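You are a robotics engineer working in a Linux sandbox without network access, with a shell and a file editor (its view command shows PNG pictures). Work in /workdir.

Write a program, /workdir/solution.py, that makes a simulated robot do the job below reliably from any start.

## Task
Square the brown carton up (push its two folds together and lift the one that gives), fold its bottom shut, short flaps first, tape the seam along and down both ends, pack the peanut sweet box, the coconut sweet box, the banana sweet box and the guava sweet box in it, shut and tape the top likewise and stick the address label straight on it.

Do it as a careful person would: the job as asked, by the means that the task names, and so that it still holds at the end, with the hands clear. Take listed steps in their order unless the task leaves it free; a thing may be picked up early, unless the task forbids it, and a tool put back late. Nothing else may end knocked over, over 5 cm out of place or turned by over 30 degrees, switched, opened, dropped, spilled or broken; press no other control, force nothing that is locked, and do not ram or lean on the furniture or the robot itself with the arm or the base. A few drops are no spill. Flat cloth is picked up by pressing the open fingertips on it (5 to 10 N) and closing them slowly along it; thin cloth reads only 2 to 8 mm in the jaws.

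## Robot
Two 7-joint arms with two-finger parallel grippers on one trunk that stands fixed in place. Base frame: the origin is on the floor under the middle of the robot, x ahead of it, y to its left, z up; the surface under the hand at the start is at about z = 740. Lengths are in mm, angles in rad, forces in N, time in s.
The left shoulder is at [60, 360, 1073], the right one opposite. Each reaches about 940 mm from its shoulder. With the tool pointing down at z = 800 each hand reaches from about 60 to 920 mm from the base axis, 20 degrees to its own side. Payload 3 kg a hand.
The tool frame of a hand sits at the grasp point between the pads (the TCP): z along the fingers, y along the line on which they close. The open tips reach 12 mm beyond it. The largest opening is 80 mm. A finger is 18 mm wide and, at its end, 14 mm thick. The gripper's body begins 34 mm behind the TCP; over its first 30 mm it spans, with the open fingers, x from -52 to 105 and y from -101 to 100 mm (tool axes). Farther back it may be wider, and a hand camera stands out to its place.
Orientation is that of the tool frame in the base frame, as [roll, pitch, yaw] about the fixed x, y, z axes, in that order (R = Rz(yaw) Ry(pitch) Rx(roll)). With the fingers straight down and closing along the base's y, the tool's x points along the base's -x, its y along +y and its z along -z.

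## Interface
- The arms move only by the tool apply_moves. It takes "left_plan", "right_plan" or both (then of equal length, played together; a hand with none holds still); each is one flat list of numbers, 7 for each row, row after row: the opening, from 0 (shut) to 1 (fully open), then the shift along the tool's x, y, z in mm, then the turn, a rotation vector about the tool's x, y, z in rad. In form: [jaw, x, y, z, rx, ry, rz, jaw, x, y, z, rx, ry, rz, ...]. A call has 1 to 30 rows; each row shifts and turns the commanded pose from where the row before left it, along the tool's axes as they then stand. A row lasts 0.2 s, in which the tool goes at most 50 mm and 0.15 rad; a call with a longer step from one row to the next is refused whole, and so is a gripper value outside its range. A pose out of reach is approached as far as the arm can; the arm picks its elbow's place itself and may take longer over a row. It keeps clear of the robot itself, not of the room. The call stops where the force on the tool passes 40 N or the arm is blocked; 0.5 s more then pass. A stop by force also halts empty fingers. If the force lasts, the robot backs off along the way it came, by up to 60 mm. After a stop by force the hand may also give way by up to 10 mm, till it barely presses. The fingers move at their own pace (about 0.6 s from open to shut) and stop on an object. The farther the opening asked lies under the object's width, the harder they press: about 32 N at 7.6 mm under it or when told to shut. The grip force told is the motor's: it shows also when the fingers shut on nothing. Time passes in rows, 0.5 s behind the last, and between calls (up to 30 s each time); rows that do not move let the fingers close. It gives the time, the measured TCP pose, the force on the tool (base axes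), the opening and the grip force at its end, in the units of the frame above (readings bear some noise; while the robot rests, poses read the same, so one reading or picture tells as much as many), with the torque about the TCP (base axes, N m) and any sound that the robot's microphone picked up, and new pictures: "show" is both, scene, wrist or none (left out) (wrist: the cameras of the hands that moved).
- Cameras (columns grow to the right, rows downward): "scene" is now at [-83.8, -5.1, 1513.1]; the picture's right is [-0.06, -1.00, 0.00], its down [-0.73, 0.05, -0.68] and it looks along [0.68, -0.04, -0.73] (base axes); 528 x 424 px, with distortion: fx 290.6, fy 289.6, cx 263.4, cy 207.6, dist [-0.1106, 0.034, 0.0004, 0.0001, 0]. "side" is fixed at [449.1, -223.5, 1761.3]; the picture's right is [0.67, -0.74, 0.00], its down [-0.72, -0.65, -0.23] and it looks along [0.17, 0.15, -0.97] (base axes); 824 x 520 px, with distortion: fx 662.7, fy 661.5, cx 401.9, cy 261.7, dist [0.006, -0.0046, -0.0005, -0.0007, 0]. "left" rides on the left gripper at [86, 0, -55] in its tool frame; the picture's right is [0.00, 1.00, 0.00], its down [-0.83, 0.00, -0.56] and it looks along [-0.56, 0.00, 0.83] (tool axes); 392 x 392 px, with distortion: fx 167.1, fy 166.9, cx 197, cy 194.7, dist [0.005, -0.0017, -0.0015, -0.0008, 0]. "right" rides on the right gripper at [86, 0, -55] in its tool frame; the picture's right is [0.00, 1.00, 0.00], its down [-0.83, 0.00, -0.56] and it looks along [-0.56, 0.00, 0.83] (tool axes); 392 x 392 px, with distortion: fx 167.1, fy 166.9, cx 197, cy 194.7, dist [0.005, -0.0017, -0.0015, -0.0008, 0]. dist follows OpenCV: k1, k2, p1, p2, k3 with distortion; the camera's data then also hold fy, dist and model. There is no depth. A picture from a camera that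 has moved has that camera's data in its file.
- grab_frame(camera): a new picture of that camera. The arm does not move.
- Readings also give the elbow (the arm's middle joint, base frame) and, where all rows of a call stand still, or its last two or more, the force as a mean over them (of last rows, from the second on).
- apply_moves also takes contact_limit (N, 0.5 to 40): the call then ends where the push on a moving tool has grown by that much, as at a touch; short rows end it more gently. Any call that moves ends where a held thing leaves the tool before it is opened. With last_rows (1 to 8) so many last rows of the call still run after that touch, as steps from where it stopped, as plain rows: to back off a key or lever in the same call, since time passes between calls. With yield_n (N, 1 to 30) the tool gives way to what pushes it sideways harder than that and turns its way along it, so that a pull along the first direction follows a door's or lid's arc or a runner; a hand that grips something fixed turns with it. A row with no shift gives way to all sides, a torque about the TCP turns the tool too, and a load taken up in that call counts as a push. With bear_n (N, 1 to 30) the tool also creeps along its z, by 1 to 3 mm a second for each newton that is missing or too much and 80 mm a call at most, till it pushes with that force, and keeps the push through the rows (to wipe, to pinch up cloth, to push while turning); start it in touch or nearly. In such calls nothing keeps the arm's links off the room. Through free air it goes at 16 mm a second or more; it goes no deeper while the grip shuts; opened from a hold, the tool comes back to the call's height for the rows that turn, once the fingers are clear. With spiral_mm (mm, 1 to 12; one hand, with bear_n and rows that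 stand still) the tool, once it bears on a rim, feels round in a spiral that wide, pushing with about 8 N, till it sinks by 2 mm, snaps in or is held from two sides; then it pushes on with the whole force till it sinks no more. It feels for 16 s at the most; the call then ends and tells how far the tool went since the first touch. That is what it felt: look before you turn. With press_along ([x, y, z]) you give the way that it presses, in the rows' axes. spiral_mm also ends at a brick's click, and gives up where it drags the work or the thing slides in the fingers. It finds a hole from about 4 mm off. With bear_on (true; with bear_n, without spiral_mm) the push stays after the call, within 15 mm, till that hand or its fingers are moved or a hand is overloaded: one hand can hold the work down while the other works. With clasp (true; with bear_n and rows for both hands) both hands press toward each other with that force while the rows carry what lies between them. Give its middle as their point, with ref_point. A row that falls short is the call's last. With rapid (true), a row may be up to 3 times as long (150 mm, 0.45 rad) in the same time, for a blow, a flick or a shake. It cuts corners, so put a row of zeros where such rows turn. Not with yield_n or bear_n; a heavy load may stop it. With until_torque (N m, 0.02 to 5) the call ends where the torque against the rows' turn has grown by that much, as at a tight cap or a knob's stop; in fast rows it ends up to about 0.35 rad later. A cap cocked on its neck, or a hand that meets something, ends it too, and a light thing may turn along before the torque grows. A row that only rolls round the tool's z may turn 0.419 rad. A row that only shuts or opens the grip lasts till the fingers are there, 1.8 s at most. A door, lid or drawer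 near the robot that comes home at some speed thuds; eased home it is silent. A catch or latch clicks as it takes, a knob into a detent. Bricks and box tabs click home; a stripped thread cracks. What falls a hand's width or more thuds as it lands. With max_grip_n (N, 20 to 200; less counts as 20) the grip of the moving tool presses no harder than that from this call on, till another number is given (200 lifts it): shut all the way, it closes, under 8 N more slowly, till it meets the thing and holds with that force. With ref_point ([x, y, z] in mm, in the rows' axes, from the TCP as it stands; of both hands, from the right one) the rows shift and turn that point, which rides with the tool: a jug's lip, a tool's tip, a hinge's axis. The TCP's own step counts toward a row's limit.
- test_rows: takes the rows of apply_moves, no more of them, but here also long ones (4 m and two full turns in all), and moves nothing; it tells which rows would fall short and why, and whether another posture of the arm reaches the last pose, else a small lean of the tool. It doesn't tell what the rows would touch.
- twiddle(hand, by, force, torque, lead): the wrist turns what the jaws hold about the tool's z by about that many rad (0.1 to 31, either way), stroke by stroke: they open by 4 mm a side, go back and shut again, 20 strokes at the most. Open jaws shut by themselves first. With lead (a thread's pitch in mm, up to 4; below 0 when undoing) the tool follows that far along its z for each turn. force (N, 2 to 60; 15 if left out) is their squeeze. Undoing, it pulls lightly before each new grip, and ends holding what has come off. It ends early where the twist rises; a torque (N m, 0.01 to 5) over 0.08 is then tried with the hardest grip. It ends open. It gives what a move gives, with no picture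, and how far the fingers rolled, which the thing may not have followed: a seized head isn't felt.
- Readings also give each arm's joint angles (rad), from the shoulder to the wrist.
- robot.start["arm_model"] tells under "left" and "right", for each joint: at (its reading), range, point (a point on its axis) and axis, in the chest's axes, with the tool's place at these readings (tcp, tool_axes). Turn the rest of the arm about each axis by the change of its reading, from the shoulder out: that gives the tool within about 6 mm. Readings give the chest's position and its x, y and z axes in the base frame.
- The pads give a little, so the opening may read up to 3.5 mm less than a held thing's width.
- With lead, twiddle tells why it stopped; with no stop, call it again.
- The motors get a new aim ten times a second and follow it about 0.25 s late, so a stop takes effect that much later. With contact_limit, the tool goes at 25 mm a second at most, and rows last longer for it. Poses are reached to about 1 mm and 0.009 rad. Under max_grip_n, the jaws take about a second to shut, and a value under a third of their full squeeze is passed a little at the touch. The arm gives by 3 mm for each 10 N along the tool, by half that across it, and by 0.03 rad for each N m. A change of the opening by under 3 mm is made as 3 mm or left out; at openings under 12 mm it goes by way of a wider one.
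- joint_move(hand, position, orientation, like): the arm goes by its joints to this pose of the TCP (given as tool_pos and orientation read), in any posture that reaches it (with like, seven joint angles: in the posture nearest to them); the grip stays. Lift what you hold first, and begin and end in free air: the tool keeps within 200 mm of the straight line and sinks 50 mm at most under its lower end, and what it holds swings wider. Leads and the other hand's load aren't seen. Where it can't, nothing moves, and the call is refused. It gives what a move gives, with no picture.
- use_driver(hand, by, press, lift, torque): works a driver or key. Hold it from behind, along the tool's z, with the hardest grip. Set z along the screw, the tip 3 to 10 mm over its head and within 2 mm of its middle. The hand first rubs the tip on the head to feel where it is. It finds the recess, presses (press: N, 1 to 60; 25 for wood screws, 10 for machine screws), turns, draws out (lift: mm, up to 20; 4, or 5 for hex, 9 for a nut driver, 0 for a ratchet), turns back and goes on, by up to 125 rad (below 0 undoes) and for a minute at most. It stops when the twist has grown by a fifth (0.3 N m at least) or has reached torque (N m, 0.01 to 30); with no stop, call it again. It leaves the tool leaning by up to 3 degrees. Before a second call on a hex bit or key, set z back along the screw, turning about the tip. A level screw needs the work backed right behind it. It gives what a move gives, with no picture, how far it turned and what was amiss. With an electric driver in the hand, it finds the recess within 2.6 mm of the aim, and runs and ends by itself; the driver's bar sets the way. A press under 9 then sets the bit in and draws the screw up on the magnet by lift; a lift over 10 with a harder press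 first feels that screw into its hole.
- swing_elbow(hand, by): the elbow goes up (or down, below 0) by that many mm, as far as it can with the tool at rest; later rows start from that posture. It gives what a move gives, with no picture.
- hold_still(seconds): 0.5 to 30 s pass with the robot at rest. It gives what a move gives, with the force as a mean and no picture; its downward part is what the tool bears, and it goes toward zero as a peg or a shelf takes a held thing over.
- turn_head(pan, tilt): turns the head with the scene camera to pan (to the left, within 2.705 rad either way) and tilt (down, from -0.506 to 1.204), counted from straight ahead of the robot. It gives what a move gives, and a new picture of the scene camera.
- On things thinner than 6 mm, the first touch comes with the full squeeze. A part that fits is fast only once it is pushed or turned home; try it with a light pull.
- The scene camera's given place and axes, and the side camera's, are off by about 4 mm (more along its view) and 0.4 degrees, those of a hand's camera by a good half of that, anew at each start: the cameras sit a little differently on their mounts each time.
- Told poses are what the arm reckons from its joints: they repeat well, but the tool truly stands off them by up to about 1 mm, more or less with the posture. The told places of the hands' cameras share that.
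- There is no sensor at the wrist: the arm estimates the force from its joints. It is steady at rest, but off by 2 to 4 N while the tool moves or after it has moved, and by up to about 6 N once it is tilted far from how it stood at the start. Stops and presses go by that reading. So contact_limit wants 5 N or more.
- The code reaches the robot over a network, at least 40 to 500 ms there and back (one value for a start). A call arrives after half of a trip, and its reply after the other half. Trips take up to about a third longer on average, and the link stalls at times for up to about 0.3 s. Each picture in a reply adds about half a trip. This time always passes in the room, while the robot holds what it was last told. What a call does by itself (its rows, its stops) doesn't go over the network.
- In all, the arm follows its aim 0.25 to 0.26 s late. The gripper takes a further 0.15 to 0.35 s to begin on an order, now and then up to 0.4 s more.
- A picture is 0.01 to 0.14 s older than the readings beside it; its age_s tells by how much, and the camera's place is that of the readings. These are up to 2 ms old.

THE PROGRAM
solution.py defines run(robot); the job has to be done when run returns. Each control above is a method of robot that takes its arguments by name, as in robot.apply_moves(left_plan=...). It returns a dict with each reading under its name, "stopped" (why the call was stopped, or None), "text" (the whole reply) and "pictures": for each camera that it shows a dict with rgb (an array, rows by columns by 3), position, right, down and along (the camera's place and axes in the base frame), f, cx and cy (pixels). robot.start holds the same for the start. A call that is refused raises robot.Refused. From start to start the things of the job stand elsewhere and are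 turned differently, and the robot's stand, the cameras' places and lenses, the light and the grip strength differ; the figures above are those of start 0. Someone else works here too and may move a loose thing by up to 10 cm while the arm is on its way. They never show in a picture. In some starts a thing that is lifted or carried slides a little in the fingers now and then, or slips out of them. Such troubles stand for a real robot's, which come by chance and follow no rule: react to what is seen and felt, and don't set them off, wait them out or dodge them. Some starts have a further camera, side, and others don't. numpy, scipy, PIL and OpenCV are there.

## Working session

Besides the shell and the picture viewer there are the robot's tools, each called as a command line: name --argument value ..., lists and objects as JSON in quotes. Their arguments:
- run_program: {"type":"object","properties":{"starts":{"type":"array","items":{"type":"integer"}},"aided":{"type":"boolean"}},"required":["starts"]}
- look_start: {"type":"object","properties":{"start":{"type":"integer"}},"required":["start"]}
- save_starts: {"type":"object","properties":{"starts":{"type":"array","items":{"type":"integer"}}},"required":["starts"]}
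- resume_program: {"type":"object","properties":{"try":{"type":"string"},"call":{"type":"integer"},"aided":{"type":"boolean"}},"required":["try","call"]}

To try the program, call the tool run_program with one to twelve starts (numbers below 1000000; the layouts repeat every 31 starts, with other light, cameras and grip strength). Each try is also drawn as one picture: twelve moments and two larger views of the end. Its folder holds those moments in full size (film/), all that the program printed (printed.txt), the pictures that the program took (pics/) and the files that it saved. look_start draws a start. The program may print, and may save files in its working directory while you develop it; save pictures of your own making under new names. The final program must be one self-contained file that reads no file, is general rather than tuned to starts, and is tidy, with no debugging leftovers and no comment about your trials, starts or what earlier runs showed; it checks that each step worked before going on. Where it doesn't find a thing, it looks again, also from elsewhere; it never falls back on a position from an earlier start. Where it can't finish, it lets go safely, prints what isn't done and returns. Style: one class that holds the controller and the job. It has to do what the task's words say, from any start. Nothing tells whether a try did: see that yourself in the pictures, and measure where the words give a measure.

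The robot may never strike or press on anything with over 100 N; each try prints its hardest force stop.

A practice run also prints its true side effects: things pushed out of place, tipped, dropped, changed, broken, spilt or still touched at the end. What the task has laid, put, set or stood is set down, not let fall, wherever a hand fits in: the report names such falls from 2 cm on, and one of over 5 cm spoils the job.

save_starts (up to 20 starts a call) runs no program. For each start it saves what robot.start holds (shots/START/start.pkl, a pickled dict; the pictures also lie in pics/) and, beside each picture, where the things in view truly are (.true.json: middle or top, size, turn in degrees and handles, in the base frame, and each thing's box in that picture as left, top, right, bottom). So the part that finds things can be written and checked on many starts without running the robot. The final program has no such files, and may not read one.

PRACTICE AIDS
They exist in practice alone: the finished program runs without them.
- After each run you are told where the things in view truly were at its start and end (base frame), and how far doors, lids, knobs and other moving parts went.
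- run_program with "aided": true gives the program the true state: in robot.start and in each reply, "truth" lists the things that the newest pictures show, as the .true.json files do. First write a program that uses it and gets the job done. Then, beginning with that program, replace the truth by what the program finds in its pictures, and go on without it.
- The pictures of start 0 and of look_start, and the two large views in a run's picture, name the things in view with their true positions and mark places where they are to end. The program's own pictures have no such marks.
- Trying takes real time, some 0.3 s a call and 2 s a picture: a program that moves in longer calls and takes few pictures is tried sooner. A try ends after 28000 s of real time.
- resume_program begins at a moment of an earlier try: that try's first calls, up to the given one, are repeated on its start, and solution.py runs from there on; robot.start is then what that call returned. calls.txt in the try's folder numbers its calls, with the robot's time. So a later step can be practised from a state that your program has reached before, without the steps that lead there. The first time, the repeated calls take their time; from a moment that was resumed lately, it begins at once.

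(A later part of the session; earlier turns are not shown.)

run_program --starts '[122,123,124,127,128,131,132,133,112,115,148,150]' --aided true

```text
start 122: the program ran to its end; ended at 1323 s after 928 calls; force stops 0; side effects: peanut sweet box was let fall 2 cm into its place; coconut sweet box was let fall 2 cm into its place; picture: runs/109_start122/film.png
truly, at the start (base frame, mm): brown carton middle [722.0, -128.0, 742.0], turned -97.0 degrees; peanut sweet box middle [707.0, 198.0, 759.0], turned -20.0 degrees; brown carton inside top [677.0, -123.0, 818.0], turned -97.0 degrees; coconut sweet box middle [628.0, 317.0, 757.0], turned 163.0 degrees; banana sweet box middle [682.0, 67.0, 755.0], turned -69.0 degrees; guava sweet box middle [856.0, 315.0, 758.0], turned 123.0 degrees; address label middle [911.0, 96.0, 815.0], turned -116.0 degrees; brown carton back bottom flap middle [616.0, -267.0, 751.0], turned to 0.0 degrees (shut 90.0, open 0.0); brown carton back wall middle [704.0, -277.0, 751.0], turned to 178.0 degrees (shut 90.0, open 0.0); brown carton front bottom flap middle [633.0, -118.0, 742.0], turned to 0.0 degrees (shut 90.0, open 0.0); brown carton back top flap middle [792.0, -288.0, 751.0], turned to 0.0 degrees (shut 90.0, open 0.0); brown carton left bottom flap middle [641.0, -88.0, 748.0], turned to 0.0 degrees (shut 90.0, open 0.0); brown carton left wall middle [725.0, -98.0, 748.0], turned to 2.0 degrees (shut 90.0, open 0.0); brown carton front top flap middle [810.0, -139.0, 742.0], turned to 0.0 degrees (shut 90.0, open 0.0); brown carton left top flap middle [810.0, -109.0, 748.0], turned to 0.0 degrees (shut 90.0, open 0.0); red tape gun middle [863.0, -509.0, 769.0], turned 7.0 degrees
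truly, at the end (base frame, mm): brown carton middle [635.0, -38.0, 792.0], turned 1.0 degrees; peanut sweet box middle [699.0, -114.0, 766.0], turned 1.0 degrees; brown carton inside top [636.0, -115.0, 748.0], turned 1.0 degrees; coconut sweet box middle [586.0, -118.0, 764.0], turned 2.0 degrees; banana sweet box middle [693.0, -107.0, 800.0], turned 2.0 degrees; guava sweet box middle [587.0, -112.0, 799.0], turned 1.0 degrees; address label middle [629.0, -74.0, 845.0], turned -88.0 degrees
truly, parts that move: brown carton back bottom flap turns from 90 (shut) to 0 (open) degrees: 0 at the start, -76.5 to 90.3 on the way, 90 at the end; brown carton back wall turns from 90 (shut) to 0 (open) degrees: 178 at the start, 45 to 178 on the way, 90.1 at the end; brown carton front bottom flap turns from 90 (shut) to 0 (open) degrees: 0 at the start, -75.1 to 90.3 on the way, 90 at the end; brown carton back top flap turns from 90 (shut) to 0 (open) degrees: 0 at the start, -75.9 to 90.3 on the way, 90.2 at the end; brown carton left bottom flap turns from 90 (shut) to 0 (open) degrees: 0 at the start, 0 to 105.7 on the way, 89.7 at the end; brown carton left wall turns from 90 (shut) to 0 (open) degrees: 2 at the start, 2 to 135 on the way, 89.9 at the end; brown carton front top flap turns from 90 (shut) to 0 (open) degrees: 0 at the start, -74.7 to 90.3 on the way, 90.3 at the end; brown carton left top flap turns from 90 (shut) to 0 (open) degrees: 0 at the start, 0 to 102.7 on the way, 89.9 at the end
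[square_up #66 confirm:784 the peanut has been moved] [tape #381 put_gun_down:1321 stopped in row 13 (right hand): the held thing left the tool] [banana #562 take_sweet:1479 stopped in row 6 (left hand): the held thing left the tool] DONE

start 123: the program ran to its end; ended at 250 s after 279 calls; force stops 0; side effects: none; picture: runs/109_start123/film.png
truly, at the start (base frame, mm): brown carton middle [544.0, -276.0, 742.0], turned -59.0 degrees; peanut sweet box middle [582.0, -19.0, 759.0], turned 9.0 degrees; brown carton inside top [506.0, -299.0, 818.0], turned -59.0 degrees; coconut sweet box middle [535.0, 253.0, 757.0], turned 151.0 degrees; banana sweet box middle [570.0, 78.0, 755.0], turned 63.0 degrees; guava sweet box middle [674.0, 186.0, 758.0], turned 50.0 degrees; address label middle [696.0, 29.0, 815.0], turned -122.0 degrees; brown carton left bottom flap middle [456.0, -294.0, 748.0], turned to 0.0 degrees (shut 90.0, open 0.0); brown carton front bottom flap middle [469.0, -322.0, 742.0], turned to 0.0 degrees (shut 90.0, open 0.0); brown carton left wall middle [529.0, -250.0, 748.0], turned to 2.0 degrees (shut 90.0, open 0.0); label feeder middle [725.0, 12.0, 777.0], turned -122.0 degrees; brown carton back bottom flap middle [547.0, -450.0, 751.0], turned to 0.0 degrees (shut 90.0, open 0.0); brown carton back wall middle [623.0, -404.0, 751.0], turned to 178.0 degrees (shut 90.0, open 0.0); brown carton left top flap middle [601.0, -206.0, 748.0], turned to 0.0 degrees (shut 90.0, open 0.0); brown carton front top flap middle [620.0, -229.0, 742.0], turned to 0.0 degrees (shut 90.0, open 0.0); brown carton back top flap middle [698.0, -357.0, 751.0], turned to 0.0 degrees (shut 90.0, open 0.0)
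truly, at the end (base frame, mm): brown carton middle [544.0, -276.0, 742.0], turned -59.0 degrees; peanut sweet box middle [582.0, -19.0, 759.0], turned 9.0 degrees; brown carton inside top [506.0, -299.0, 818.0], turned -59.0 degrees; coconut sweet box middle [535.0, 253.0, 757.0], turned 151.0 degrees; banana sweet box middle [570.0, 78.0, 755.0], turned 63.0 degrees; guava sweet box middle [674.0, 186.0, 758.0], turned 50.0 degrees; address label middle [696.0, 29.0, 815.0], turned -122.0 degrees; brown carton back bottom flap middle [547.0, -450.0, 751.0], turned to 0.0 degrees (shut 90.0, open 0.0); red tape gun middle [603.0, -632.0, 769.0], turned 7.0 degrees; brown carton front bottom flap middle [469.0, -322.0, 742.0], turned to 0.0 degrees (shut 90.0, open 0.0); brown carton back wall middle [623.0, -404.0, 751.0], turned to 178.0 degrees (shut 90.0, open 0.0); brown carton left bottom flap middle [456.0, -294.0, 748.0], turned to 0.0 degrees (shut 90.0, open 0.0); brown carton left wall middle [529.0, -250.0, 748.0], turned to 2.0 degrees (shut 90.0, open 0.0); brown carton back top flap middle [698.0, -357.0, 751.0], turned to 0.0 degrees (shut 90.0, open 0.0)
truly, parts that move: brown carton left bottom flap turns from 90 (shut) to 0 (open) degrees: 0 at the start, 0 to 0 on the way, 0 at the end; brown carton front bottom flap turns from 90 (shut) to 0 (open) degrees: 0 at the start, 0 to 0 on the way, 0 at the end; brown carton left wall turns from 90 (shut) to 0 (open) degrees: 2 at the start, 2 to 2 on the way, 2 at the end; brown carton back bottom flap turns from 90 (shut) to 0 (open) degrees: 0 at the start, 0 to 0 on the way, 0 at the end; brown carton back wall turns from 90 (shut) to 0 (open) degrees: 178 at the start, 178 to 178 on the way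, 178 at the end; brown carton left top flap turns from 90 (shut) to 0 (open) degrees: 0 at the start, 0 to 0 on the way, 0 at the end; brown carton front top flap turns from 90 (shut) to 0 (open) degrees: 0 at the start, 0 to 0 on the way, 0 at the end; brown carton back top flap turns from 90 (shut) to 0 (open) degrees: 0 at the start, 0 to 0 on the way, 0 at the end
[survey #40 find:774 the flat cannot be seen clearly] [survey #95 find:774 the gun cannot be seen clearly] [survey #150 find:774 the gun cannot be seen clearly] [survey #205 find:774 the gun cannot be seen clearly] [survey #260 find:774 the gun cannot be seen clearly] FAILED survey

start 124: the program ran to its end; ended at 779 s after 585 calls; force stops 0; side effects: none; picture: runs/109_start124/film.png
truly, at the start (base frame, mm): brown carton middle [637.0, -204.0, 742.0], turned -86.0 degrees; peanut sweet box middle [723.0, 244.0, 759.0], turned -174.0 degrees; brown carton inside top [592.0, -207.0, 818.0], turned -86.0 degrees; coconut sweet box middle [566.0, 120.0, 757.0], turned 22.0 degrees; banana sweet box middle [637.0, -10.0, 755.0], turned 176.0 degrees; guava sweet box middle [772.0, -51.0, 758.0], turned 178.0 degrees; address label middle [759.0, 62.0, 815.0], turned -97.0 degrees; brown carton front bottom flap middle [548.0, -210.0, 742.0], turned to 0.0 degrees (shut 90.0, open 0.0); brown carton left bottom flap middle [550.0, -180.0, 748.0], turned to 0.0 degrees (shut 90.0, open 0.0); brown carton back bottom flap middle [559.0, -360.0, 751.0], turned to 0.0 degrees (shut 90.0, open 0.0); brown carton left wall middle [635.0, -174.0, 748.0], turned to 2.0 degrees (shut 90.0, open 0.0); brown carton back wall middle [647.0, -353.0, 751.0], turned to 178.0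 degrees (shut 90.0, open 0.0); brown carton left top flap middle [719.0, -168.0, 748.0], turned to 0.0 degrees (shut 90.0, open 0.0); label feeder middle [792.0, 58.0, 777.0], turned -97.0 degrees; brown carton front top flap middle [725.0, -197.0, 742.0], turned to 0.0 degrees (shut 90.0, open 0.0); brown carton back top flap middle [736.0, -347.0, 751.0], turned to 0.0 degrees (shut 90.0, open 0.0)
truly, at the end (base frame, mm): brown carton middle [562.0, -119.0, 866.0], turned 178.0 degrees; peanut sweet box middle [723.0, 244.0, 759.0], turned -174.0 degrees; brown carton inside top [559.0, -196.0, 911.0], turned 178.0 degrees; coconut sweet box middle [566.0, 120.0, 757.0], turned 22.0 degrees; banana sweet box middle [561.0, 226.0, 755.0], turned 180.0 degrees; guava sweet box middle [836.0, 275.0, 758.0], turned 90.0 degrees; address label middle [759.0, 62.0, 815.0], turned -97.0 degrees; brown carton back bottom flap middle [557.0, -243.0, 941.0], turned to 51.7 degrees (shut 90.0, open 0.0); brown carton back wall middle [556.0, -273.0, 866.0], turned to 90.2 degrees (shut 90.0, open 0.0); brown carton right bottom flap middle [490.0, -194.0, 915.0], turned to 87.2 degrees (shut 90.0, open 0.0); brown carton right wall middle [452.0, -192.0, 866.0], turned to 89.8 degrees (shut 90.0, open 0.0); red tape gun middle [488.0, -780.0, 769.0], turned 6.0 degrees; brown carton back top flap middle [556.0, -272.0, 778.0], turned to 1.3 degrees (shut 90.0, open 0.0); brown carton left bottom flap middle [627.0, -199.0, 915.0], turned to 87.2 degrees (shut 90.0, open 0.0); brown carton front bottom flap middle [561.0, -149.0, 941.0], turned to 51.1 degrees (shut 90.0, open 0.0); brown carton right top flap middle [452.0, -192.0, 782.0], turned to 0.0 degrees (shut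 90.0, open 0.0)
truly, parts that move: brown carton front bottom flap turns from 90 (shut) to 0 (open) degrees: 0 at the start, -76.8 to 89.1 on the way, 51.1 at the end; brown carton left bottom flap turns from 90 (shut) to 0 (open) degrees: 0 at the start, 0 to 109.3 on the way, 87.2 at the end; brown carton back bottom flap turns from 90 (shut) to 0 (open) degrees: 0 at the start, -79.2 to 90.3 on the way, 51.7 at the end; brown carton left wall turns from 90 (shut) to 0 (open) degrees: 2 at the start, 2 to 135 on the way, 89.8 at the end; brown carton back wall turns from 90 (shut) to 0 (open) degrees: 178 at the start, 45 to 178 on the way, 90.2 at the end; brown carton left top flap turns from 90 (shut) to 0 (open) degrees: 0 at the start, 0 to 0 on the way, 0 at the end; brown carton front top flap turns from 90 (shut) to 0 (open) degrees: 0 at the start, -0.1 to 1.3 on the way, 0.9 at the end; brown carton back top flap turns from 90 (shut) to 0 (open) degrees: 0 at the start, -0.1 to 2.4 on the way, 1.3 at the end
[tape #422 bring_gun:1256 the tape gun does not slide] [tape #488 pull_clear:936 there is no room to take the gun] [tape #516 pull_clear:936 there is no room to take the gun] [tape #542 pull_clear:936 there is no room to take the gun] [tape #567 pull_clear:936 there is no room to take the gun] FAILED tape

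start 127: the program ran to its end; ended at 1515 s after 1017 calls; force stops 0; side effects: peanut sweet box was let fall 2 cm into its place; coconut sweet box was let fall 3 cm into its place; picture: runs/109_start127/film.png
truly, at the start (base frame, mm): brown carton middle [628.0, -229.0, 742.0], turned -79.0 degrees; peanut sweet box middle [624.0, -1.0, 759.0], turned -76.0 degrees; brown carton inside top [585.0, -238.0, 818.0], turned -79.0 degrees; coconut sweet box middle [586.0, 145.0, 757.0], turned 135.0 degrees; banana sweet box middle [730.0, -8.0, 755.0], turned 66.0 degrees; guava sweet box middle [714.0, 176.0, 758.0], turned 56.0 degrees; address label middle [839.0, 13.0, 815.0], turned -121.0 degrees; brown carton front bottom flap middle [541.0, -246.0, 742.0], turned to 0.0 degrees (shut 90.0, open 0.0); brown carton left bottom flap middle [539.0, -216.0, 748.0], turned to 0.0 degrees (shut 90.0, open 0.0); brown carton back bottom flap middle [570.0, -393.0, 751.0], turned to 0.0 degrees (shut 90.0, open 0.0); brown carton left wall middle [623.0, -200.0, 748.0], turned to 2.0 degrees (shut 90.0, open 0.0); brown carton back wall middle [658.0, -376.0, 751.0], turned to 178.0 degrees (shut 90.0, open 0.0); brown carton left top flap middle [706.0, -183.0, 748.0], turned to 0.0 degrees (shut 90.0, open 0.0); brown carton front top flap middle [716.0, -212.0, 742.0], turned to 0.0 degrees (shut 90.0, open 0.0); brown carton back top flap middle [745.0, -359.0, 751.0], turned to 0.0 degrees (shut 90.0, open 0.0); label feeder middle [868.0, -4.0, 777.0], turned -121.0 degrees
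truly, at the end (base frame, mm): brown carton middle [586.0, -99.0, 792.0], turned -1.0 degrees; peanut sweet box middle [647.0, -174.0, 766.0], turned 0.0 degrees; brown carton inside top [585.0, -175.0, 748.0], turned -1.0 degrees; coconut sweet box middle [535.0, -180.0, 764.0], turned 0.0 degrees; banana sweet box middle [635.0, -172.0, 800.0], turned -180.0 degrees; guava sweet box middle [532.0, -173.0, 799.0], turned 0.0 degrees; address label middle [581.0, -134.0, 846.0], turned -89.0 degrees; brown carton back top flap middle [585.0, -214.0, 843.0], turned to 90.2 degrees (shut 90.0, open 0.0); brown carton back wall middle [585.0, -252.0, 792.0], turned to 90.2 degrees (shut 90.0, open 0.0); brown carton left top flap middle [517.0, -175.0, 839.0], turned to 89.9 degrees (shut 90.0, open 0.0); brown carton left wall middle [478.0, -174.0, 792.0], turned to 89.8 degrees (shut 90.0, open 0.0)
truly, parts that move: brown carton front bottom flap turns from 90 (shut) to 0 (open) degrees: 0 at the start, -75.7 to 90.3 on the way, 90 at the end; brown carton left bottom flap turns from 90 (shut) to 0 (open) degrees: 0 at the start, 0 to 103.4 on the way, 89.7 at the end; brown carton back bottom flap turns from 90 (shut) to 0 (open) degrees: 0 at the start, -77.5 to 90.3 on the way, 90 at the end; brown carton left wall turns from 90 (shut) to 0 (open) degrees: 2 at the start, 2 to 135 on the way, 89.8 at the end; brown carton back wall turns from 90 (shut) to 0 (open) degrees: 178 at the start, 45 to 178 on the way, 90.2 at the end; brown carton left top flap turns from 90 (shut) to 0 (open) degrees: 0 at the start, 0 to 103.5 on the way, 89.9 at the end; brown carton front top flap turns from 90 (shut) to 0 (open) degrees: 0 at the start, -76.9 to 90.3 on the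 way, 90.3 at the end; brown carton back top flap turns from 90 (shut) to 0 (open) degrees: 0 at the start, -77.5 to 90.3 on the way, 90.2 at the end
[tape #341 tape:1388 the tape does not come off the gun] [tape #418 take_gun:1292 stopped in row 5 (right hand): the held thing left the tool] DONE

start 128: the program ran to its end; ended at 1028 s after 761 calls; force stops 0; side effects: none; picture: runs/109_start128/film.png
truly, at the start (base frame, mm): brown carton middle [657.0, -71.0, 742.0], turned -94.0 degrees; peanut sweet box middle [536.0, 143.0, 759.0], turned 34.0 degrees; brown carton inside top [613.0, -68.0, 818.0], turned -94.0 degrees; coconut sweet box middle [554.0, 292.0, 757.0], turned -70.0 degrees; banana sweet box middle [714.0, 113.0, 755.0], turned 81.0 degrees; guava sweet box middle [832.0, 276.0, 758.0], turned -102.0 degrees; address label middle [830.0, 110.0, 815.0], turned -82.0 degrees; brown carton back bottom flap middle [559.0, -215.0, 751.0], turned to 0.0 degrees (shut 90.0, open 0.0); brown carton back wall middle [648.0, -221.0, 751.0], turned to 178.0 degrees (shut 90.0, open 0.0); brown carton front bottom flap middle [569.0, -65.0, 742.0], turned to 0.0 degrees (shut 90.0, open 0.0); brown carton left bottom flap middle [575.0, -36.0, 748.0], turned to 0.0 degrees (shut 90.0, open 0.0); brown carton left wall middle [659.0, -41.0, 748.0], turned to 2.0 degrees (shut 90.0, open 0.0); brown carton back top flap middle [737.0, -226.0, 751.0], turned to 0.0 degrees (shut 90.0, open 0.0); brown carton front top flap middle [746.0, -77.0, 742.0], turned to 0.0 degrees (shut 90.0, open 0.0); brown carton left top flap middle [744.0, -46.0, 748.0], turned to 0.0 degrees (shut 90.0, open 0.0)
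truly, at the end (base frame, mm): brown carton middle [552.0, -128.0, 792.0], turned 0.0 degrees; peanut sweet box middle [605.0, -209.0, 766.0], turned 178.0 degrees; brown carton inside top [552.0, -205.0, 748.0], turned 0.0 degrees; coconut sweet box middle [501.0, -211.0, 764.0], turned -177.0 degrees; banana sweet box middle [609.0, -204.0, 800.0], turned 0.0 degrees; guava sweet box middle [500.0, -204.0, 799.0], turned -180.0 degrees; address label middle [547.0, -166.0, 845.0], turned -89.0 degrees; brown carton back top flap middle [552.0, -243.0, 843.0], turned to 90.3 degrees (shut 90.0, open 0.0); brown carton back wall middle [552.0, -282.0, 792.0], turned to 90.2 degrees (shut 90.0, open 0.0); brown carton left top flap middle [484.0, -204.0, 839.0], turned to 89.9 degrees (shut 90.0, open 0.0); brown carton left wall middle [445.0, -204.0, 792.0], turned to 89.8 degrees (shut 90.0, open 0.0); brown carton right top flap middle [621.0, -205.0, 839.0], turned to 90.0 degrees (shut 90.0, open 0.0); brown carton front top flap middle [552.0, -166.0, 843.0], turned to 90.3 degrees (shut 90.0, open 0.0); brown carton back bottom flap middle [552.0, -243.0, 742.0], turned to 90.0 degrees (shut 90.0, open 0.0); brown carton left bottom flap middle [484.0, -204.0, 745.0], turned to 89.7 degrees (shut 90.0, open 0.0)
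truly, parts that move: brown carton back bottom flap turns from 90 (shut) to 0 (open) degrees: 0 at the start, -77 to 90.3 on the way, 90 at the end; brown carton back wall turns from 90 (shut) to 0 (open) degrees: 178 at the start, 45 to 178 on the way, 90.2 at the end; brown carton front bottom flap turns from 90 (shut) to 0 (open) degrees: 0 at the start, -76.1 to 90.3 on the way, 90 at the end; brown carton left bottom flap turns from 90 (shut) to 0 (open) degrees: 0 at the start, 0 to 103.6 on the way, 89.7 at the end; brown carton left wall turns from 90 (shut) to 0 (open) degrees: 2 at the start, 2 to 135 on the way, 89.8 at the end; brown carton back top flap turns from 90 (shut) to 0 (open) degrees: 0 at the start, -76.3 to 90.3 on the way, 90.3 at the end; brown carton front top flap turns from 90 (shut) to 0 (open) degrees: 0 at the start, -76.1 to 90.3 on the way, 90.3 at the end; brown carton left top flap turns from 90 (shut) to 0 (open) degrees: 0 at the start, 0 to 102.4 on the way, 89.9 at the end
DONE

start 131: the program ran to its end; ended at 1071 s after 810 calls; force stops 0; side effects: peanut sweet box was let fall 2 cm into its place; coconut sweet box was let fall 2 cm into its place; picture: runs/109_start131/film.png
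truly, at the start (base frame, mm): brown carton middle [575.0, -213.0, 742.0], turned -78.0 degrees; peanut sweet box middle [474.0, 63.0, 759.0], turned 102.0 degrees; brown carton inside top [532.0, -223.0, 818.0], turned -78.0 degrees; coconut sweet box middle [479.0, 277.0, 757.0], turned 117.0 degrees; banana sweet box middle [601.0, 61.0, 755.0], turned 102.0 degrees; guava sweet box middle [695.0, 53.0, 758.0], turned 74.0 degrees; address label middle [671.0, 215.0, 815.0], turned -90.0 degrees; brown carton back bottom flap middle [519.0, -378.0, 751.0], turned to 0.0 degrees (shut 90.0, open 0.0); brown carton back wall middle [606.0, -360.0, 751.0], turned to 178.0 degrees (shut 90.0, open 0.0); brown carton front bottom flap middle [488.0, -232.0, 742.0], turned to 0.0 degrees (shut 90.0, open 0.0); brown carton back top flap middle [693.0, -342.0, 751.0], turned to 0.0 degrees (shut 90.0, open 0.0); brown carton left bottom flap middle [486.0, -201.0, 748.0], turned to 0.0 degrees (shut 90.0, open 0.0); brown carton left wall middle [569.0, -184.0, 748.0], turned to 2.0 degrees (shut 90.0, open 0.0); label feeder middle [704.0, 215.0, 777.0], turned -90.0 degrees; brown carton front top flap middle [662.0, -195.0, 742.0], turned to 0.0 degrees (shut 90.0, open 0.0); brown carton left top flap middle [652.0, -166.0, 748.0], turned to 0.0 degrees (shut 90.0, open 0.0)
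truly, at the end (base frame, mm): brown carton middle [561.0, -115.0, 792.0], turned 0.0 degrees; peanut sweet box middle [622.0, -192.0, 766.0], turned -180.0 degrees; brown carton inside top [561.0, -192.0, 748.0], turned 0.0 degrees; coconut sweet box middle [514.0, -196.0, 764.0], turned 1.0 degrees; banana sweet box middle [616.0, -189.0, 800.0], turned -180.0 degrees; guava sweet box middle [515.0, -191.0, 799.0], turned 1.0 degrees; address label middle [671.0, 215.0, 815.0], turned -90.0 degrees; brown carton back top flap middle [562.0, -230.0, 843.0], turned to 90.2 degrees (shut 90.0, open 0.0); brown carton back wall middle [562.0, -268.0, 792.0], turned to 90.2 degrees (shut 90.0, open 0.0); brown carton left top flap middle [493.0, -192.0, 839.0], turned to 90.0 degrees (shut 90.0, open 0.0); label feeder middle [704.0, 215.0, 777.0], turned -90.0 degrees; brown carton left wall middle [455.0, -193.0, 792.0], turned to 89.8 degrees (shut 90.0, open 0.0); brown carton right top flap middle [630.0, -191.0, 839.0], turned to 90.0 degrees (shut 90.0, open 0.0); brown carton front top flap middle [561.0, -153.0, 843.0], turned to 90.3 degrees (shut 90.0, open 0.0)
truly, parts that move: brown carton back bottom flap turns from 90 (shut) to 0 (open) degrees: 0 at the start, -76.8 to 90.3 on the way, 90 at the end; brown carton back wall turns from 90 (shut) to 0 (open) degrees: 178 at the start, 45 to 178 on the way, 90.2 at the end; brown carton front bottom flap turns from 90 (shut) to 0 (open) degrees: 0 at the start, -75.9 to 90.3 on the way, 90 at the end; brown carton back top flap turns from 90 (shut) to 0 (open) degrees: 0 at the start, -76.9 to 90.3 on the way, 90.2 at the end; brown carton left bottom flap turns from 90 (shut) to 0 (open) degrees: 0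 at the start, 0 to 104 on the way, 89.7 at the end; brown carton left wall turns from 90 (shut) to 0 (open) degrees: 2 at the start, 2 to 135 on the way, 89.8 at the end; brown carton front top flap turns from 90 (shut) to 0 (open) degrees: 0 at the start, -74.9 to 90.3 on the way, 90.3 at the end; brown carton left top flap turns from 90 (shut) to 0 (open) degrees: 0 at the start, 0 to 103.6 on the way, 90 at the end
[tape2 #656 put_gun_down:1321 stopped in row 7 (right hand): the held thing left the tool] [return_gun2 #688 pull_clear:936 there is no room to take the gun] [return_gun2 #713 pull_clear:936 there is no room to take the gun] [return_gun2 #739 pull_clear:936 there is no room to take the gun] [return_gun2 #765 pull_clear:936 there is no room to take the gun] [return_gun2 #791 pull_clear:936 there is no room to take the gun] FAILED return_gun2

start 132: the program ran to its end; ended at 1242 s after 868 calls; force stops 0; side effects: none; picture: runs/109_start132/film.png
truly, at the start (base frame, mm): brown carton middle [678.0, -287.0, 742.0], turned -92.0 degrees; peanut sweet box middle [570.0, -19.0, 759.0], turned 47.0 degrees; brown carton inside top [634.0, -285.0, 818.0], turned -92.0 degrees; coconut sweet box middle [646.0, 164.0, 757.0], turned 131.0 degrees; banana sweet box middle [696.0, -33.0, 755.0], turned 70.0 degrees; guava sweet box middle [710.0, 60.0, 758.0], turned 0.0 degrees; address label middle [831.0, -18.0, 815.0], turned -72.0 degrees; brown carton back bottom flap middle [583.0, -433.0, 751.0], turned to 0.0 degrees (shut 90.0, open 0.0); brown carton front bottom flap middle [589.0, -284.0, 742.0], turned to 0.0 degrees (shut 90.0, open 0.0); brown carton left bottom flap middle [595.0, -254.0, 748.0], turned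 to 0.0 degrees (shut 90.0, open 0.0); brown carton back wall middle [672.0, -437.0, 751.0], turned to 178.0 degrees (shut 90.0, open 0.0); brown carton left wall middle [679.0, -257.0, 748.0], turned to 2.0 degrees (shut 90.0, open 0.0)
truly, at the end (base frame, mm): brown carton middle [607.0, -78.0, 792.0], turned 0.0 degrees; peanut sweet box middle [661.0, -159.0, 766.0], turned 178.0 degrees; brown carton inside top [607.0, -155.0, 748.0], turned 0.0 degrees; coconut sweet box middle [560.0, -160.0, 764.0], turned -2.0 degrees; banana sweet box middle [661.0, -155.0, 800.0], turned -180.0 degrees; guava sweet box middle [561.0, -157.0, 799.0], turned -180.0 degrees; address label middle [601.0, -117.0, 845.0], turned -87.0 degrees; brown carton back top flap middle [608.0, -193.0, 843.0], turned to 90.2 degrees (shut 90.0, open 0.0); brown carton back wall middle [608.0, -232.0, 792.0], turned to 90.2 degrees (shut 90.0, open 0.0); brown carton left top flap middle [539.0, -155.0, 839.0], turned to 89.9 degrees (shut 90.0, open 0.0)
truly, parts that move: brown carton back bottom flap turns from 90 (shut) to 0 (open) degrees: 0 at the start, -77.1 to 90.3 on the way, 90 at the end; brown carton front bottom flap turns from 90 (shut) to 0 (open) degrees: 0 at the start, -75.2 to 90.3 on the way, 90 at the end; brown carton left bottom flap turns from 90 (shut) to 0 (open) degrees: 0 at the start, 0 to 104.1 on the way, 89.7 at the end; brown carton back wall turns from 90 (shut) to 0 (open) degrees: 178 at the start, 45 to 178 on the way, 90.2 at the end; brown carton left wall turns from 90 (shut) to 0 (open) degrees: 2 at the start, 2 to 135 on the way, 89.8 at the end; brown carton back top flap turns from 90 (shut) to 0 (open) degrees: 0 at the start, -75.5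 to 90.3 on the way, 90.2 at the end; brown carton right top flap turns from 90 (shut) to 0 (open) degrees: -0 at the start, -0 to 102.9 on the way, 89.9 at the end; brown carton right wall turns from 90 (shut) to 0 (open) degrees: 2 at the start, 2 to 135 on the way, 89.8 at the end
[square_up #48 take_sweet:1473 stopped in row 9 (left hand): the force on the tool changed by as much as w] DONE

start 133: the program ran to its end; ended at 1071 s after 807 calls; force stops 0; side effects: coconut sweet box was let fall 3 cm into its place; picture: runs/109_start133/film.png
truly, at the start (base frame, mm): brown carton middle [722.0, -158.0, 742.0], turned -102.0 degrees; peanut sweet box middle [641.0, 124.0, 759.0], turned -42.0 degrees; brown carton inside top [678.0, -149.0, 818.0], turned -102.0 degrees; coconut sweet box middle [639.0, 281.0, 757.0], turned -62.0 degrees; banana sweet box middle [756.0, 76.0, 755.0], turned -40.0 degrees; guava sweet box middle [764.0, 301.0, 758.0], turned 107.0 degrees; address label middle [871.0, 105.0, 815.0], turned -110.0 degrees; brown carton back bottom flap middle [604.0, -286.0, 751.0], turned to 0.0 degrees (shut 90.0, open 0.0); brown carton front bottom flap middle [635.0, -140.0, 742.0], turned to 0.0 degrees (shut 90.0, open 0.0); brown carton left bottom flap middle [645.0, -111.0, 748.0], turned to 0.0 degrees (shut 90.0, open 0.0); brown carton back wall middle [691.0, -305.0, 751.0], turned to 178.0 degrees (shut 90.0, open 0.0); brown carton left wall middle [728.0, -128.0, 748.0], turned to 2.0 degrees (shut 90.0, open 0.0); brown carton back top flap middle [778.0, -323.0, 751.0], turned to 0.0 degrees (shut 90.0, open 0.0); brown carton front top flap middle [809.0, -176.0, 742.0], turned to 0.0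 degrees (shut 90.0, open 0.0); brown carton left top flap middle [811.0, -146.0, 748.0], turned to 0.0 degrees (shut 90.0, open 0.0); label feeder middle [902.0, 94.0, 777.0], turned -110.0 degrees
truly, at the end (base frame, mm): brown carton middle [627.0, -37.0, 792.0], turned 1.0 degrees; peanut sweet box middle [683.0, -116.0, 766.0], turned 0.0 degrees; brown carton inside top [628.0, -113.0, 748.0], turned 1.0 degrees; coconut sweet box middle [583.0, -116.0, 764.0], turned 177.0 degrees; banana sweet box middle [683.0, -111.0, 800.0], turned 1.0 degrees; guava sweet box middle [581.0, -113.0, 799.0], turned 1.0 degrees; address label middle [620.0, -74.0, 845.0], turned -89.0 degrees
truly, parts that move: brown carton back bottom flap turns from 90 (shut) to 0 (open) degrees: 0 at the start, -76.8 to 90.3 on the way, 90 at the end; brown carton front bottom flap turns from 90 (shut) to 0 (open) degrees: 0 at the start, -75.9 to 90.3 on the way, 90 at the end; brown carton left bottom flap turns from 90 (shut) to 0 (open) degrees: 0 at the start, 0 to 104.1 on the way, 89.7 at the end; brown carton back wall turns from 90 (shut) to 0 (open) degrees: 178 at the start, 45 to 178 on the way, 90.1 at the end; brown carton left wall turns from 90 (shut) to 0 (open) degrees: 2 at the start, 2 to 135 on the way, 89.9 at the end; brown carton back top flap turns from 90 (shut) to 0 (open) degrees: 0 at the start, -76.8 to 90.3 on the way, 90.3 at the end; brown carton front top flap turns from 90 (shut) to 0 (open) degrees: 0 at the start, -75.8 to 90.3 on the way, 90.3 at the end; brown carton left top flap turns from 90 (shut) to 0 (open) degrees: 0 at the start, 0 to 102.9 on the way, 90 at the end
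DONE

start 112: the program ran to its end; ended at 987 s after 778 calls; force stops 0; side effects: coconut sweet box was let fall 3 cm into its place; picture: runs/109_start112/film.png
truly, at the start (base frame, mm): brown carton middle [726.0, -192.0, 742.0], turned -88.0 degrees; peanut sweet box middle [595.0, 27.0, 759.0], turned 65.0 degrees; brown carton inside top [682.0, -194.0, 818.0], turned -88.0 degrees; coconut sweet box middle [565.0, 163.0, 757.0], turned -75.0 degrees; banana sweet box middle [680.0, 24.0, 755.0], turned -88.0 degrees; guava sweet box middle [692.0, 195.0, 758.0], turned -98.0 degrees; address label middle [762.0, 45.0, 815.0], turned -97.0 degrees; brown carton front bottom flap middle [638.0, -195.0, 742.0], turned to 0.0 degrees (shut 90.0, open 0.0); brown carton left bottom flap middle [641.0, -165.0, 748.0], turned to 0.0 degrees (shut 90.0, open 0.0); brown carton back bottom flap middle [643.0, -345.0, 751.0], turned to 0.0 degrees (shut 90.0, open 0.0); brown carton left wall middle [725.0, -162.0, 748.0], turned to 2.0 degrees (shut 90.0, open 0.0); brown carton back wall middle [731.0, -342.0, 751.0], turned to 178.0 degrees (shut 90.0, open 0.0); label feeder middle [795.0, 40.0, 777.0], turned -97.0 degrees; brown carton left top flap middle [810.0, -160.0, 748.0], turned to 0.0 degrees (shut 90.0, open 0.0); brown carton front top flap middle [815.0, -189.0, 742.0], turned to 0.0 degrees (shut 90.0, open 0.0); brown carton back top flap middle [820.0, -339.0, 751.0], turned to 0.0 degrees (shut 90.0, open 0.0)
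truly, at the end (base frame, mm): brown carton middle [593.0, -82.0, 792.0], turned 1.0 degrees; peanut sweet box middle [651.0, -163.0, 766.0], turned -1.0 degrees; brown carton inside top [594.0, -159.0, 748.0], turned 1.0 degrees; coconut sweet box middle [547.0, -170.0, 764.0], turned 180.0 degrees; banana sweet box middle [650.0, -157.0, 800.0], turned 1.0 degrees; guava sweet box middle [546.0, -160.0, 799.0], turned -179.0 degrees; address label middle [586.0, -120.0, 845.0], turned -88.0 degrees; brown carton back top flap middle [595.0, -198.0, 843.0], turned to 90.2 degrees (shut 90.0, open 0.0); brown carton back wall middle [596.0, -236.0, 792.0], turned to 90.2 degrees (shut 90.0, open 0.0); brown carton left top flap middle [526.0, -160.0, 839.0], turned to 89.9 degrees (shut 90.0, open 0.0)
truly, parts that move: brown carton front bottom flap turns from 90 (shut) to 0 (open) degrees: 0 at the start, -75.4 to 90.3 on the way, 90 at the end; brown carton left bottom flap turns from 90 (shut) to 0 (open) degrees: 0 at the start, 0 to 103.6 on the way, 89.7 at the end; brown carton back bottom flap turns from 90 (shut) to 0 (open) degrees: 0 at the start, -76.7 to 90.3 on the way, 90 at the end; brown carton left wall turns from 90 (shut) to 0 (open) degrees: 2 at the start, 2 to 135 on the way, 89.8 at the end; brown carton back wall turns from 90 (shut) to 0 (open) degrees: 178 at the start, 45 to 178 on the way, 90.2 at the end; brown carton left top flap turns from 90 (shut) to 0 (open) degrees: 0 at the start, 0 to 103.6 on the way, 89.9 at the end; brown carton front top flap turns from 90 (shut) to 0 (open) degrees: 0 at the start, -76 to 90.3 on the way, 90.3 at the end; brown carton back top flap turns from 90 (shut) to 0 (open) degrees: 0 at the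 start, -77.1 to 90.3 on the way, 90.2 at the end
DONE

start 115: the program ran to its end; ended at 1158 s after 831 calls; force stops 0; side effects: none; picture: runs/109_start115/film.png
truly, at the start (base frame, mm): brown carton middle [556.0, -105.0, 742.0], turned -90.0 degrees; peanut sweet box middle [448.0, 73.0, 759.0], turned -55.0 degrees; brown carton inside top [512.0, -105.0, 818.0], turned -90.0 degrees; coconut sweet box middle [478.0, 246.0, 757.0], turned -126.0 degrees; banana sweet box middle [556.0, 143.0, 755.0], turned -169.0 degrees; guava sweet box middle [770.0, 1.0, 758.0], turned 15.0 degrees; address label middle [713.0, 110.0, 815.0], turned -90.0 degrees; brown carton back wall middle [555.0, -255.0, 751.0], turned to 178.0 degrees (shut 90.0, open 0.0); brown carton back bottom flap middle [466.0, -255.0, 751.0], turned to 0.0 degrees (shut 90.0, open 0.0); brown carton left wall middle [556.0, -75.0, 748.0], turned to 2.0 degrees (shut 90.0, open 0.0); brown carton front bottom flap middle [467.0, -105.0, 742.0], turned to 0.0 degrees (shut 90.0, open 0.0); label feeder middle [746.0, 110.0, 777.0], turned -90.0 degrees; brown carton left bottom flap middle [472.0, -75.0, 748.0], turned to 0.0 degrees (shut 90.0, open 0.0); brown carton back top flap middle [644.0, -256.0, 751.0], turned to 0.0 degrees (shut 90.0, open 0.0); brown carton front top flap middle [645.0, -106.0, 742.0], turned to 0.0 degrees (shut 90.0, open 0.0); brown carton left top flap middle [641.0, -76.0, 748.0], turned to 0.0 degrees (shut 90.0, open 0.0)
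truly, at the end (base frame, mm): brown carton middle [563.0, -110.0, 792.0], turned 0.0 degrees; peanut sweet box middle [624.0, -186.0, 766.0], turned 0.0 degrees; brown carton inside top [562.0, -187.0, 748.0], turned 0.0 degrees; coconut sweet box middle [513.0, -182.0, 764.0], turned 178.0 degrees; banana sweet box middle [619.0, -182.0, 800.0], turned 179.0 degrees; guava sweet box middle [515.0, -181.0, 799.0], turned 180.0 degrees; address label middle [553.0, -145.0, 845.0], turned -90.0 degrees; red tape gun middle [616.0, -568.0, 769.0], turned 10.0 degrees; brown carton back top flap middle [563.0, -226.0, 843.0], turned to 90.2 degrees (shut 90.0, open 0.0); brown carton back wall middle [563.0, -264.0, 792.0], turned to 90.3 degrees (shut 90.0, open 0.0); brown carton left top flap middle [494.0, -187.0, 839.0], turned to 89.9 degrees (shut 90.0, open 0.0); brown carton left wall middle [456.0, -187.0, 792.0], turned to 89.7 degrees (shut 90.0, open 0.0); brown carton right top flap middle [631.0, -188.0, 839.0], turned to 89.9 degrees (shut 90.0, open 0.0)
truly, parts that move: brown carton back wall turns from 90 (shut) to 0 (open) degrees: 178 at the start, 45 to 178 on the way, 90.3 at the end; brown carton back bottom flap turns from 90 (shut) to 0 (open) degrees: 0 at the start, -77.7 to 90.3 on the way, 90 at the end; brown carton left wall turns from 90 (shut) to 0 (open) degrees: 2 at the start, 2 to 135 on the way, 89.7 at the end; brown carton front bottom flap turns from 90 (shut) to 0 (open) degrees: 0 at the start, -75.2 to 90.3 on the way, 90 at the end; brown carton left bottom flap turns from 90 (shut) to 0 (open) degrees: 0 at the start, 0 to 106.5 on the way, 89.7 at the end; brown carton back top flap turns from 90 (shut) to 0 (open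) degrees: 0 at the start, -76.8 to 90.3 on the way, 90.2 at the end; brown carton front top flap turns from 90 (shut) to 0 (open) degrees: 0 at the start, -79.2 to 90.3 on the way, 90.3 at the end; brown carton left top flap turns from 90 (shut) to 0 (open) degrees: 0 at the start, 0 to 103 on the way, 89.9 at the end
[lay_label #742 take_label:1600 the label is not between the fingers] DONE

start 148: the program ran to its end; ended at 1132 s after 886 calls; force stops 0; side effects: none; picture: runs/109_start148/film.png
truly, at the start (base frame, mm): peanut sweet box middle [352.0, 32.0, 759.0], turned -167.0 degrees; brown carton inside top [426.0, -218.0, 818.0], turned 20.0 degrees; coconut sweet box middle [306.0, 219.0, 757.0], turned -173.0 degrees; banana sweet box middle [416.0, 143.0, 755.0], turned 15.0 degrees; guava sweet box middle [424.0, 241.0, 758.0], turned -140.0 degrees; address label middle [624.0, 111.0, 815.0], turned -83.0 degrees; label feeder middle [657.0, 116.0, 777.0], turned -83.0 degrees; brown carton back top flap middle [521.0, -42.0, 751.0], turned to 0.0 degrees (shut 90.0, open 0.0); brown carton right top flap middle [550.0, -35.0, 744.0], turned to -0.0 degrees (shut 90.0, open 0.0); brown carton back bottom flap middle [582.0, -208.0, 751.0], turned to 0.0 degrees (shut 90.0, open 0.0); brown carton front bottom flap middle [441.0, -260.0, 742.0], turned to 0.0 degrees (shut 90.0, open 0.0); brown carton back wall middle [551.0, -125.0, 751.0], turned to 178.0 degrees (shut 90.0, open 0.0); brown carton left bottom flap middle [411.0, -267.0, 748.0], turned to 0.0 degrees (shut 90.0, open 0.0); red tape gun middle [485.0, -483.0, 769.0], turned 24.0 degrees; brown carton left wall middle [382.0, -187.0, 748.0], turned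 to 2.0 degrees (shut 90.0, open 0.0); brown carton front top flap middle [380.0, -93.0, 742.0], turned to 0.0 degrees (shut 90.0, open 0.0)
truly, at the end (base frame, mm): brown carton middle [507.0, -113.0, 792.0], turned 0.0 degrees; peanut sweet box middle [568.0, -191.0, 766.0], turned 179.0 degrees; brown carton inside top [506.0, -190.0, 748.0], turned 0.0 degrees; coconut sweet box middle [462.0, -194.0, 764.0], turned -4.0 degrees; banana sweet box middle [564.0, -187.0, 800.0], turned 0.0 degrees; guava sweet box middle [460.0, -190.0, 799.0], turned -180.0 degrees; address label middle [495.0, -149.0, 845.0], turned -90.0 degrees; red tape gun middle [486.0, -492.0, 769.0], turned 24.0 degrees; brown carton back top flap middle [506.0, -229.0, 843.0], turned to 90.3 degrees (shut 90.0, open 0.0); brown carton back wall middle [506.0, -267.0, 792.0], turned to 90.1 degrees (shut 90.0, open 0.0); brown carton left top flap middle [438.0, -190.0, 839.0], turned to 90.0 degrees (shut 90.0, open 0.0); brown carton right top flap middle [575.0, -190.0, 839.0], turned to 90.0 degrees (shut 90.0, open 0.0); brown carton left wall middle [400.0, -190.0, 792.0], turned to 89.9 degrees (shut 90.0, open 0.0); label feeder middle [657.0, 116.0, 777.0], turned -83.0 degrees; brown carton front top flap middle [507.0, -151.0, 843.0], turned to 90.3 degrees (shut 90.0, open 0.0); brown carton back bottom flap middle [506.0, -229.0, 742.0], turned to 90.0 degrees (shut 90.0, open 0.0)
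truly, parts that move: brown carton back top flap turns from 90 (shut) to 0 (open) degrees: 0 at the start, -77.4 to 90.3 on the way, 90.3 at the end; brown carton right top flap turns from 90 (shut) to 0 (open) degrees: -0 at the start, -1.5 to 104.6 on the way, 90 at the end; brown carton back bottom flap turns from 90 (shut) to 0 (open) degrees: 0 at the start, -77.1 to 90.3 on the way, 90 at the end; brown carton front bottom flap turns from 90 (shut) to 0 (open) degrees: 0 at the start, -76.3 to 90.3 on the way, 90 at the end; brown carton back wall turns from 90 (shut) to 0 (open) degrees: 178 at the start, 45 to 178 on the way, 90.1 at the end; brown carton left bottom flap turns from 90 (shut) to 0 (open) degrees: 0 at the start, 0 to 106.4 on the way, 89.7 at the end; brown carton left wall turns from 90 (shut) to 0 (open) degrees: 2 at the start, 2 to 135 on the way, 89.9 at the end; brown carton front top flap turns from 90 (shut) to 0 (open) degrees: 0 at the start, -76.5 to 90.3 on the way, 90.3 at the end
[peanut #492 confirm:784 the peanut has been moved] DONE

start 150: the program ran to its end; ended at 1304 s after 1006 calls; force stops 2, the hardest at 40 N; side effects: coconut sweet box was let fall 2 cm into its place; picture: runs/109_start150/film.png
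truly, at the start (base frame, mm): brown carton middle [409.0, -249.0, 742.0], turned -101.0 degrees; peanut sweet box middle [334.0, 4.0, 759.0], turned 135.0 degrees; brown carton inside top [365.0, -241.0, 818.0], turned -101.0 degrees; coconut sweet box middle [362.0, 251.0, 757.0], turned 3.0 degrees; banana sweet box middle [500.0, -29.0, 755.0], turned -153.0 degrees; guava sweet box middle [402.0, 109.0, 758.0], turned 1.0 degrees; address label middle [634.0, -29.0, 815.0], turned -72.0 degrees; brown carton back wall middle [381.0, -396.0, 751.0], turned to 178.0 degrees (shut 90.0, open 0.0); brown carton left wall middle [415.0, -219.0, 748.0], turned to 2.0 degrees (shut 90.0, open 0.0); brown carton back top flap middle [469.0, -413.0, 751.0], turned to 0.0 degrees (shut 90.0, open 0.0); brown carton front top flap middle [496.0, -265.0, 742.0], turned to 0.0 degrees (shut 90.0, open 0.0); brown carton left top flap middle [498.0, -235.0, 748.0], turned to 0.0 degrees (shut 90.0, open 0.0); brown carton back bottom flap middle [294.0, -380.0, 751.0], turned to 0.0 degrees (shut 90.0, open 0.0); brown carton front bottom flap middle [322.0, -232.0, 742.0], turned to 0.0 degrees (shut 90.0, open 0.0); brown carton left bottom flap middle [331.0, -204.0, 748.0], turned to 0.0 degrees (shut 90.0, open 0.0); label feeder middle [665.0, -18.0, 777.0], turned -72.0 degrees
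truly, at the end (base frame, mm): brown carton middle [507.0, -155.0, 792.0], turned 0.0 degrees; peanut sweet box middle [566.0, -235.0, 766.0], turned 179.0 degrees; brown carton inside top [507.0, -232.0, 748.0], turned 0.0 degrees; coconut sweet box middle [456.0, -238.0, 764.0], turned 179.0 degrees; banana sweet box middle [561.0, -232.0, 800.0], turned -180.0 degrees; guava sweet box middle [456.0, -230.0, 799.0], turned 180.0 degrees; address label middle [497.0, -191.0, 845.0], turned -89.0 degrees; red tape gun middle [544.0, -603.0, 769.0], turned -3.0 degrees; brown carton back top flap middle [507.0, -271.0, 843.0], turned to 90.2 degrees (shut 90.0, open 0.0); brown carton back wall middle [507.0, -309.0, 792.0], turned to 90.2 degrees (shut 90.0, open 0.0); brown carton left top flap middle [438.0, -232.0, 839.0], turned to 89.9 degrees (shut 90.0, open 0.0); brown carton right top flap middle [575.0, -232.0, 839.0], turned to 89.9 degrees (shut 90.0, open 0.0); brown carton left wall middle [400.0, -232.0, 792.0], turned to 89.8 degrees (shut 90.0, open 0.0); brown carton front top flap middle [507.0, -194.0, 843.0], turned to 90.3 degrees (shut 90.0, open 0.0); brown carton back bottom flap middle [507.0, -271.0, 742.0], turned to 90.0 degrees (shut 90.0, open 0.0); brown carton left bottom flap middle [438.0, -232.0, 745.0], turned to 89.7 degrees (shut 90.0, open 0.0)
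truly, parts that move: brown carton back wall turns from 90 (shut) to 0 (open) degrees: 178 at the start, 45 to 178 on the way, 90.2 at the end; brown carton left wall turns from 90 (shut) to 0 (open) degrees: 2 at the start, 2 to 135 on the way, 89.8 at the end; brown carton back top flap turns from 90 (shut) to 0 (open) degrees: 0 at the start, -76.5 to 90.3 on the way, 90.2 at the end; brown carton front top flap turns from 90 (shut) to 0 (open) degrees: 0 at the start, -76.1 to 90.3 on the way, 90.3 at the end; brown carton left top flap turns from 90 (shut) to 0 (open) degrees: 0 at the start, -0.1 to 103.1 on the way, 89.9 at the end; brown carton back bottom flap turns from 90 (shut) to 0 (open) degrees: 0 at the start, -76.8 to 90.3 on the way, 90 at the end; brown carton front bottom flap turns from 90 (shut) to 0 (open) degrees: 0 at the start, -77.4 to 90.3 on the way, 90 at the end; brown carton left bottom flap turns from 90 (shut) to 0 (open) degrees: 0 at the start, -0.9 to 102.6 on the way, 89.7 at the end
[square_up #129 square_up:1008 stopped in row 17 (left hand): the force on the tool passed its limit at 40] [square_up #158 drag:905 stopped in row 7 (right hand): the force on the tool changed by as much as ] [stand_up #273 bear:526 stopped in row 8 (right hand): the force on the tool passed its limit at 40] DONE
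```

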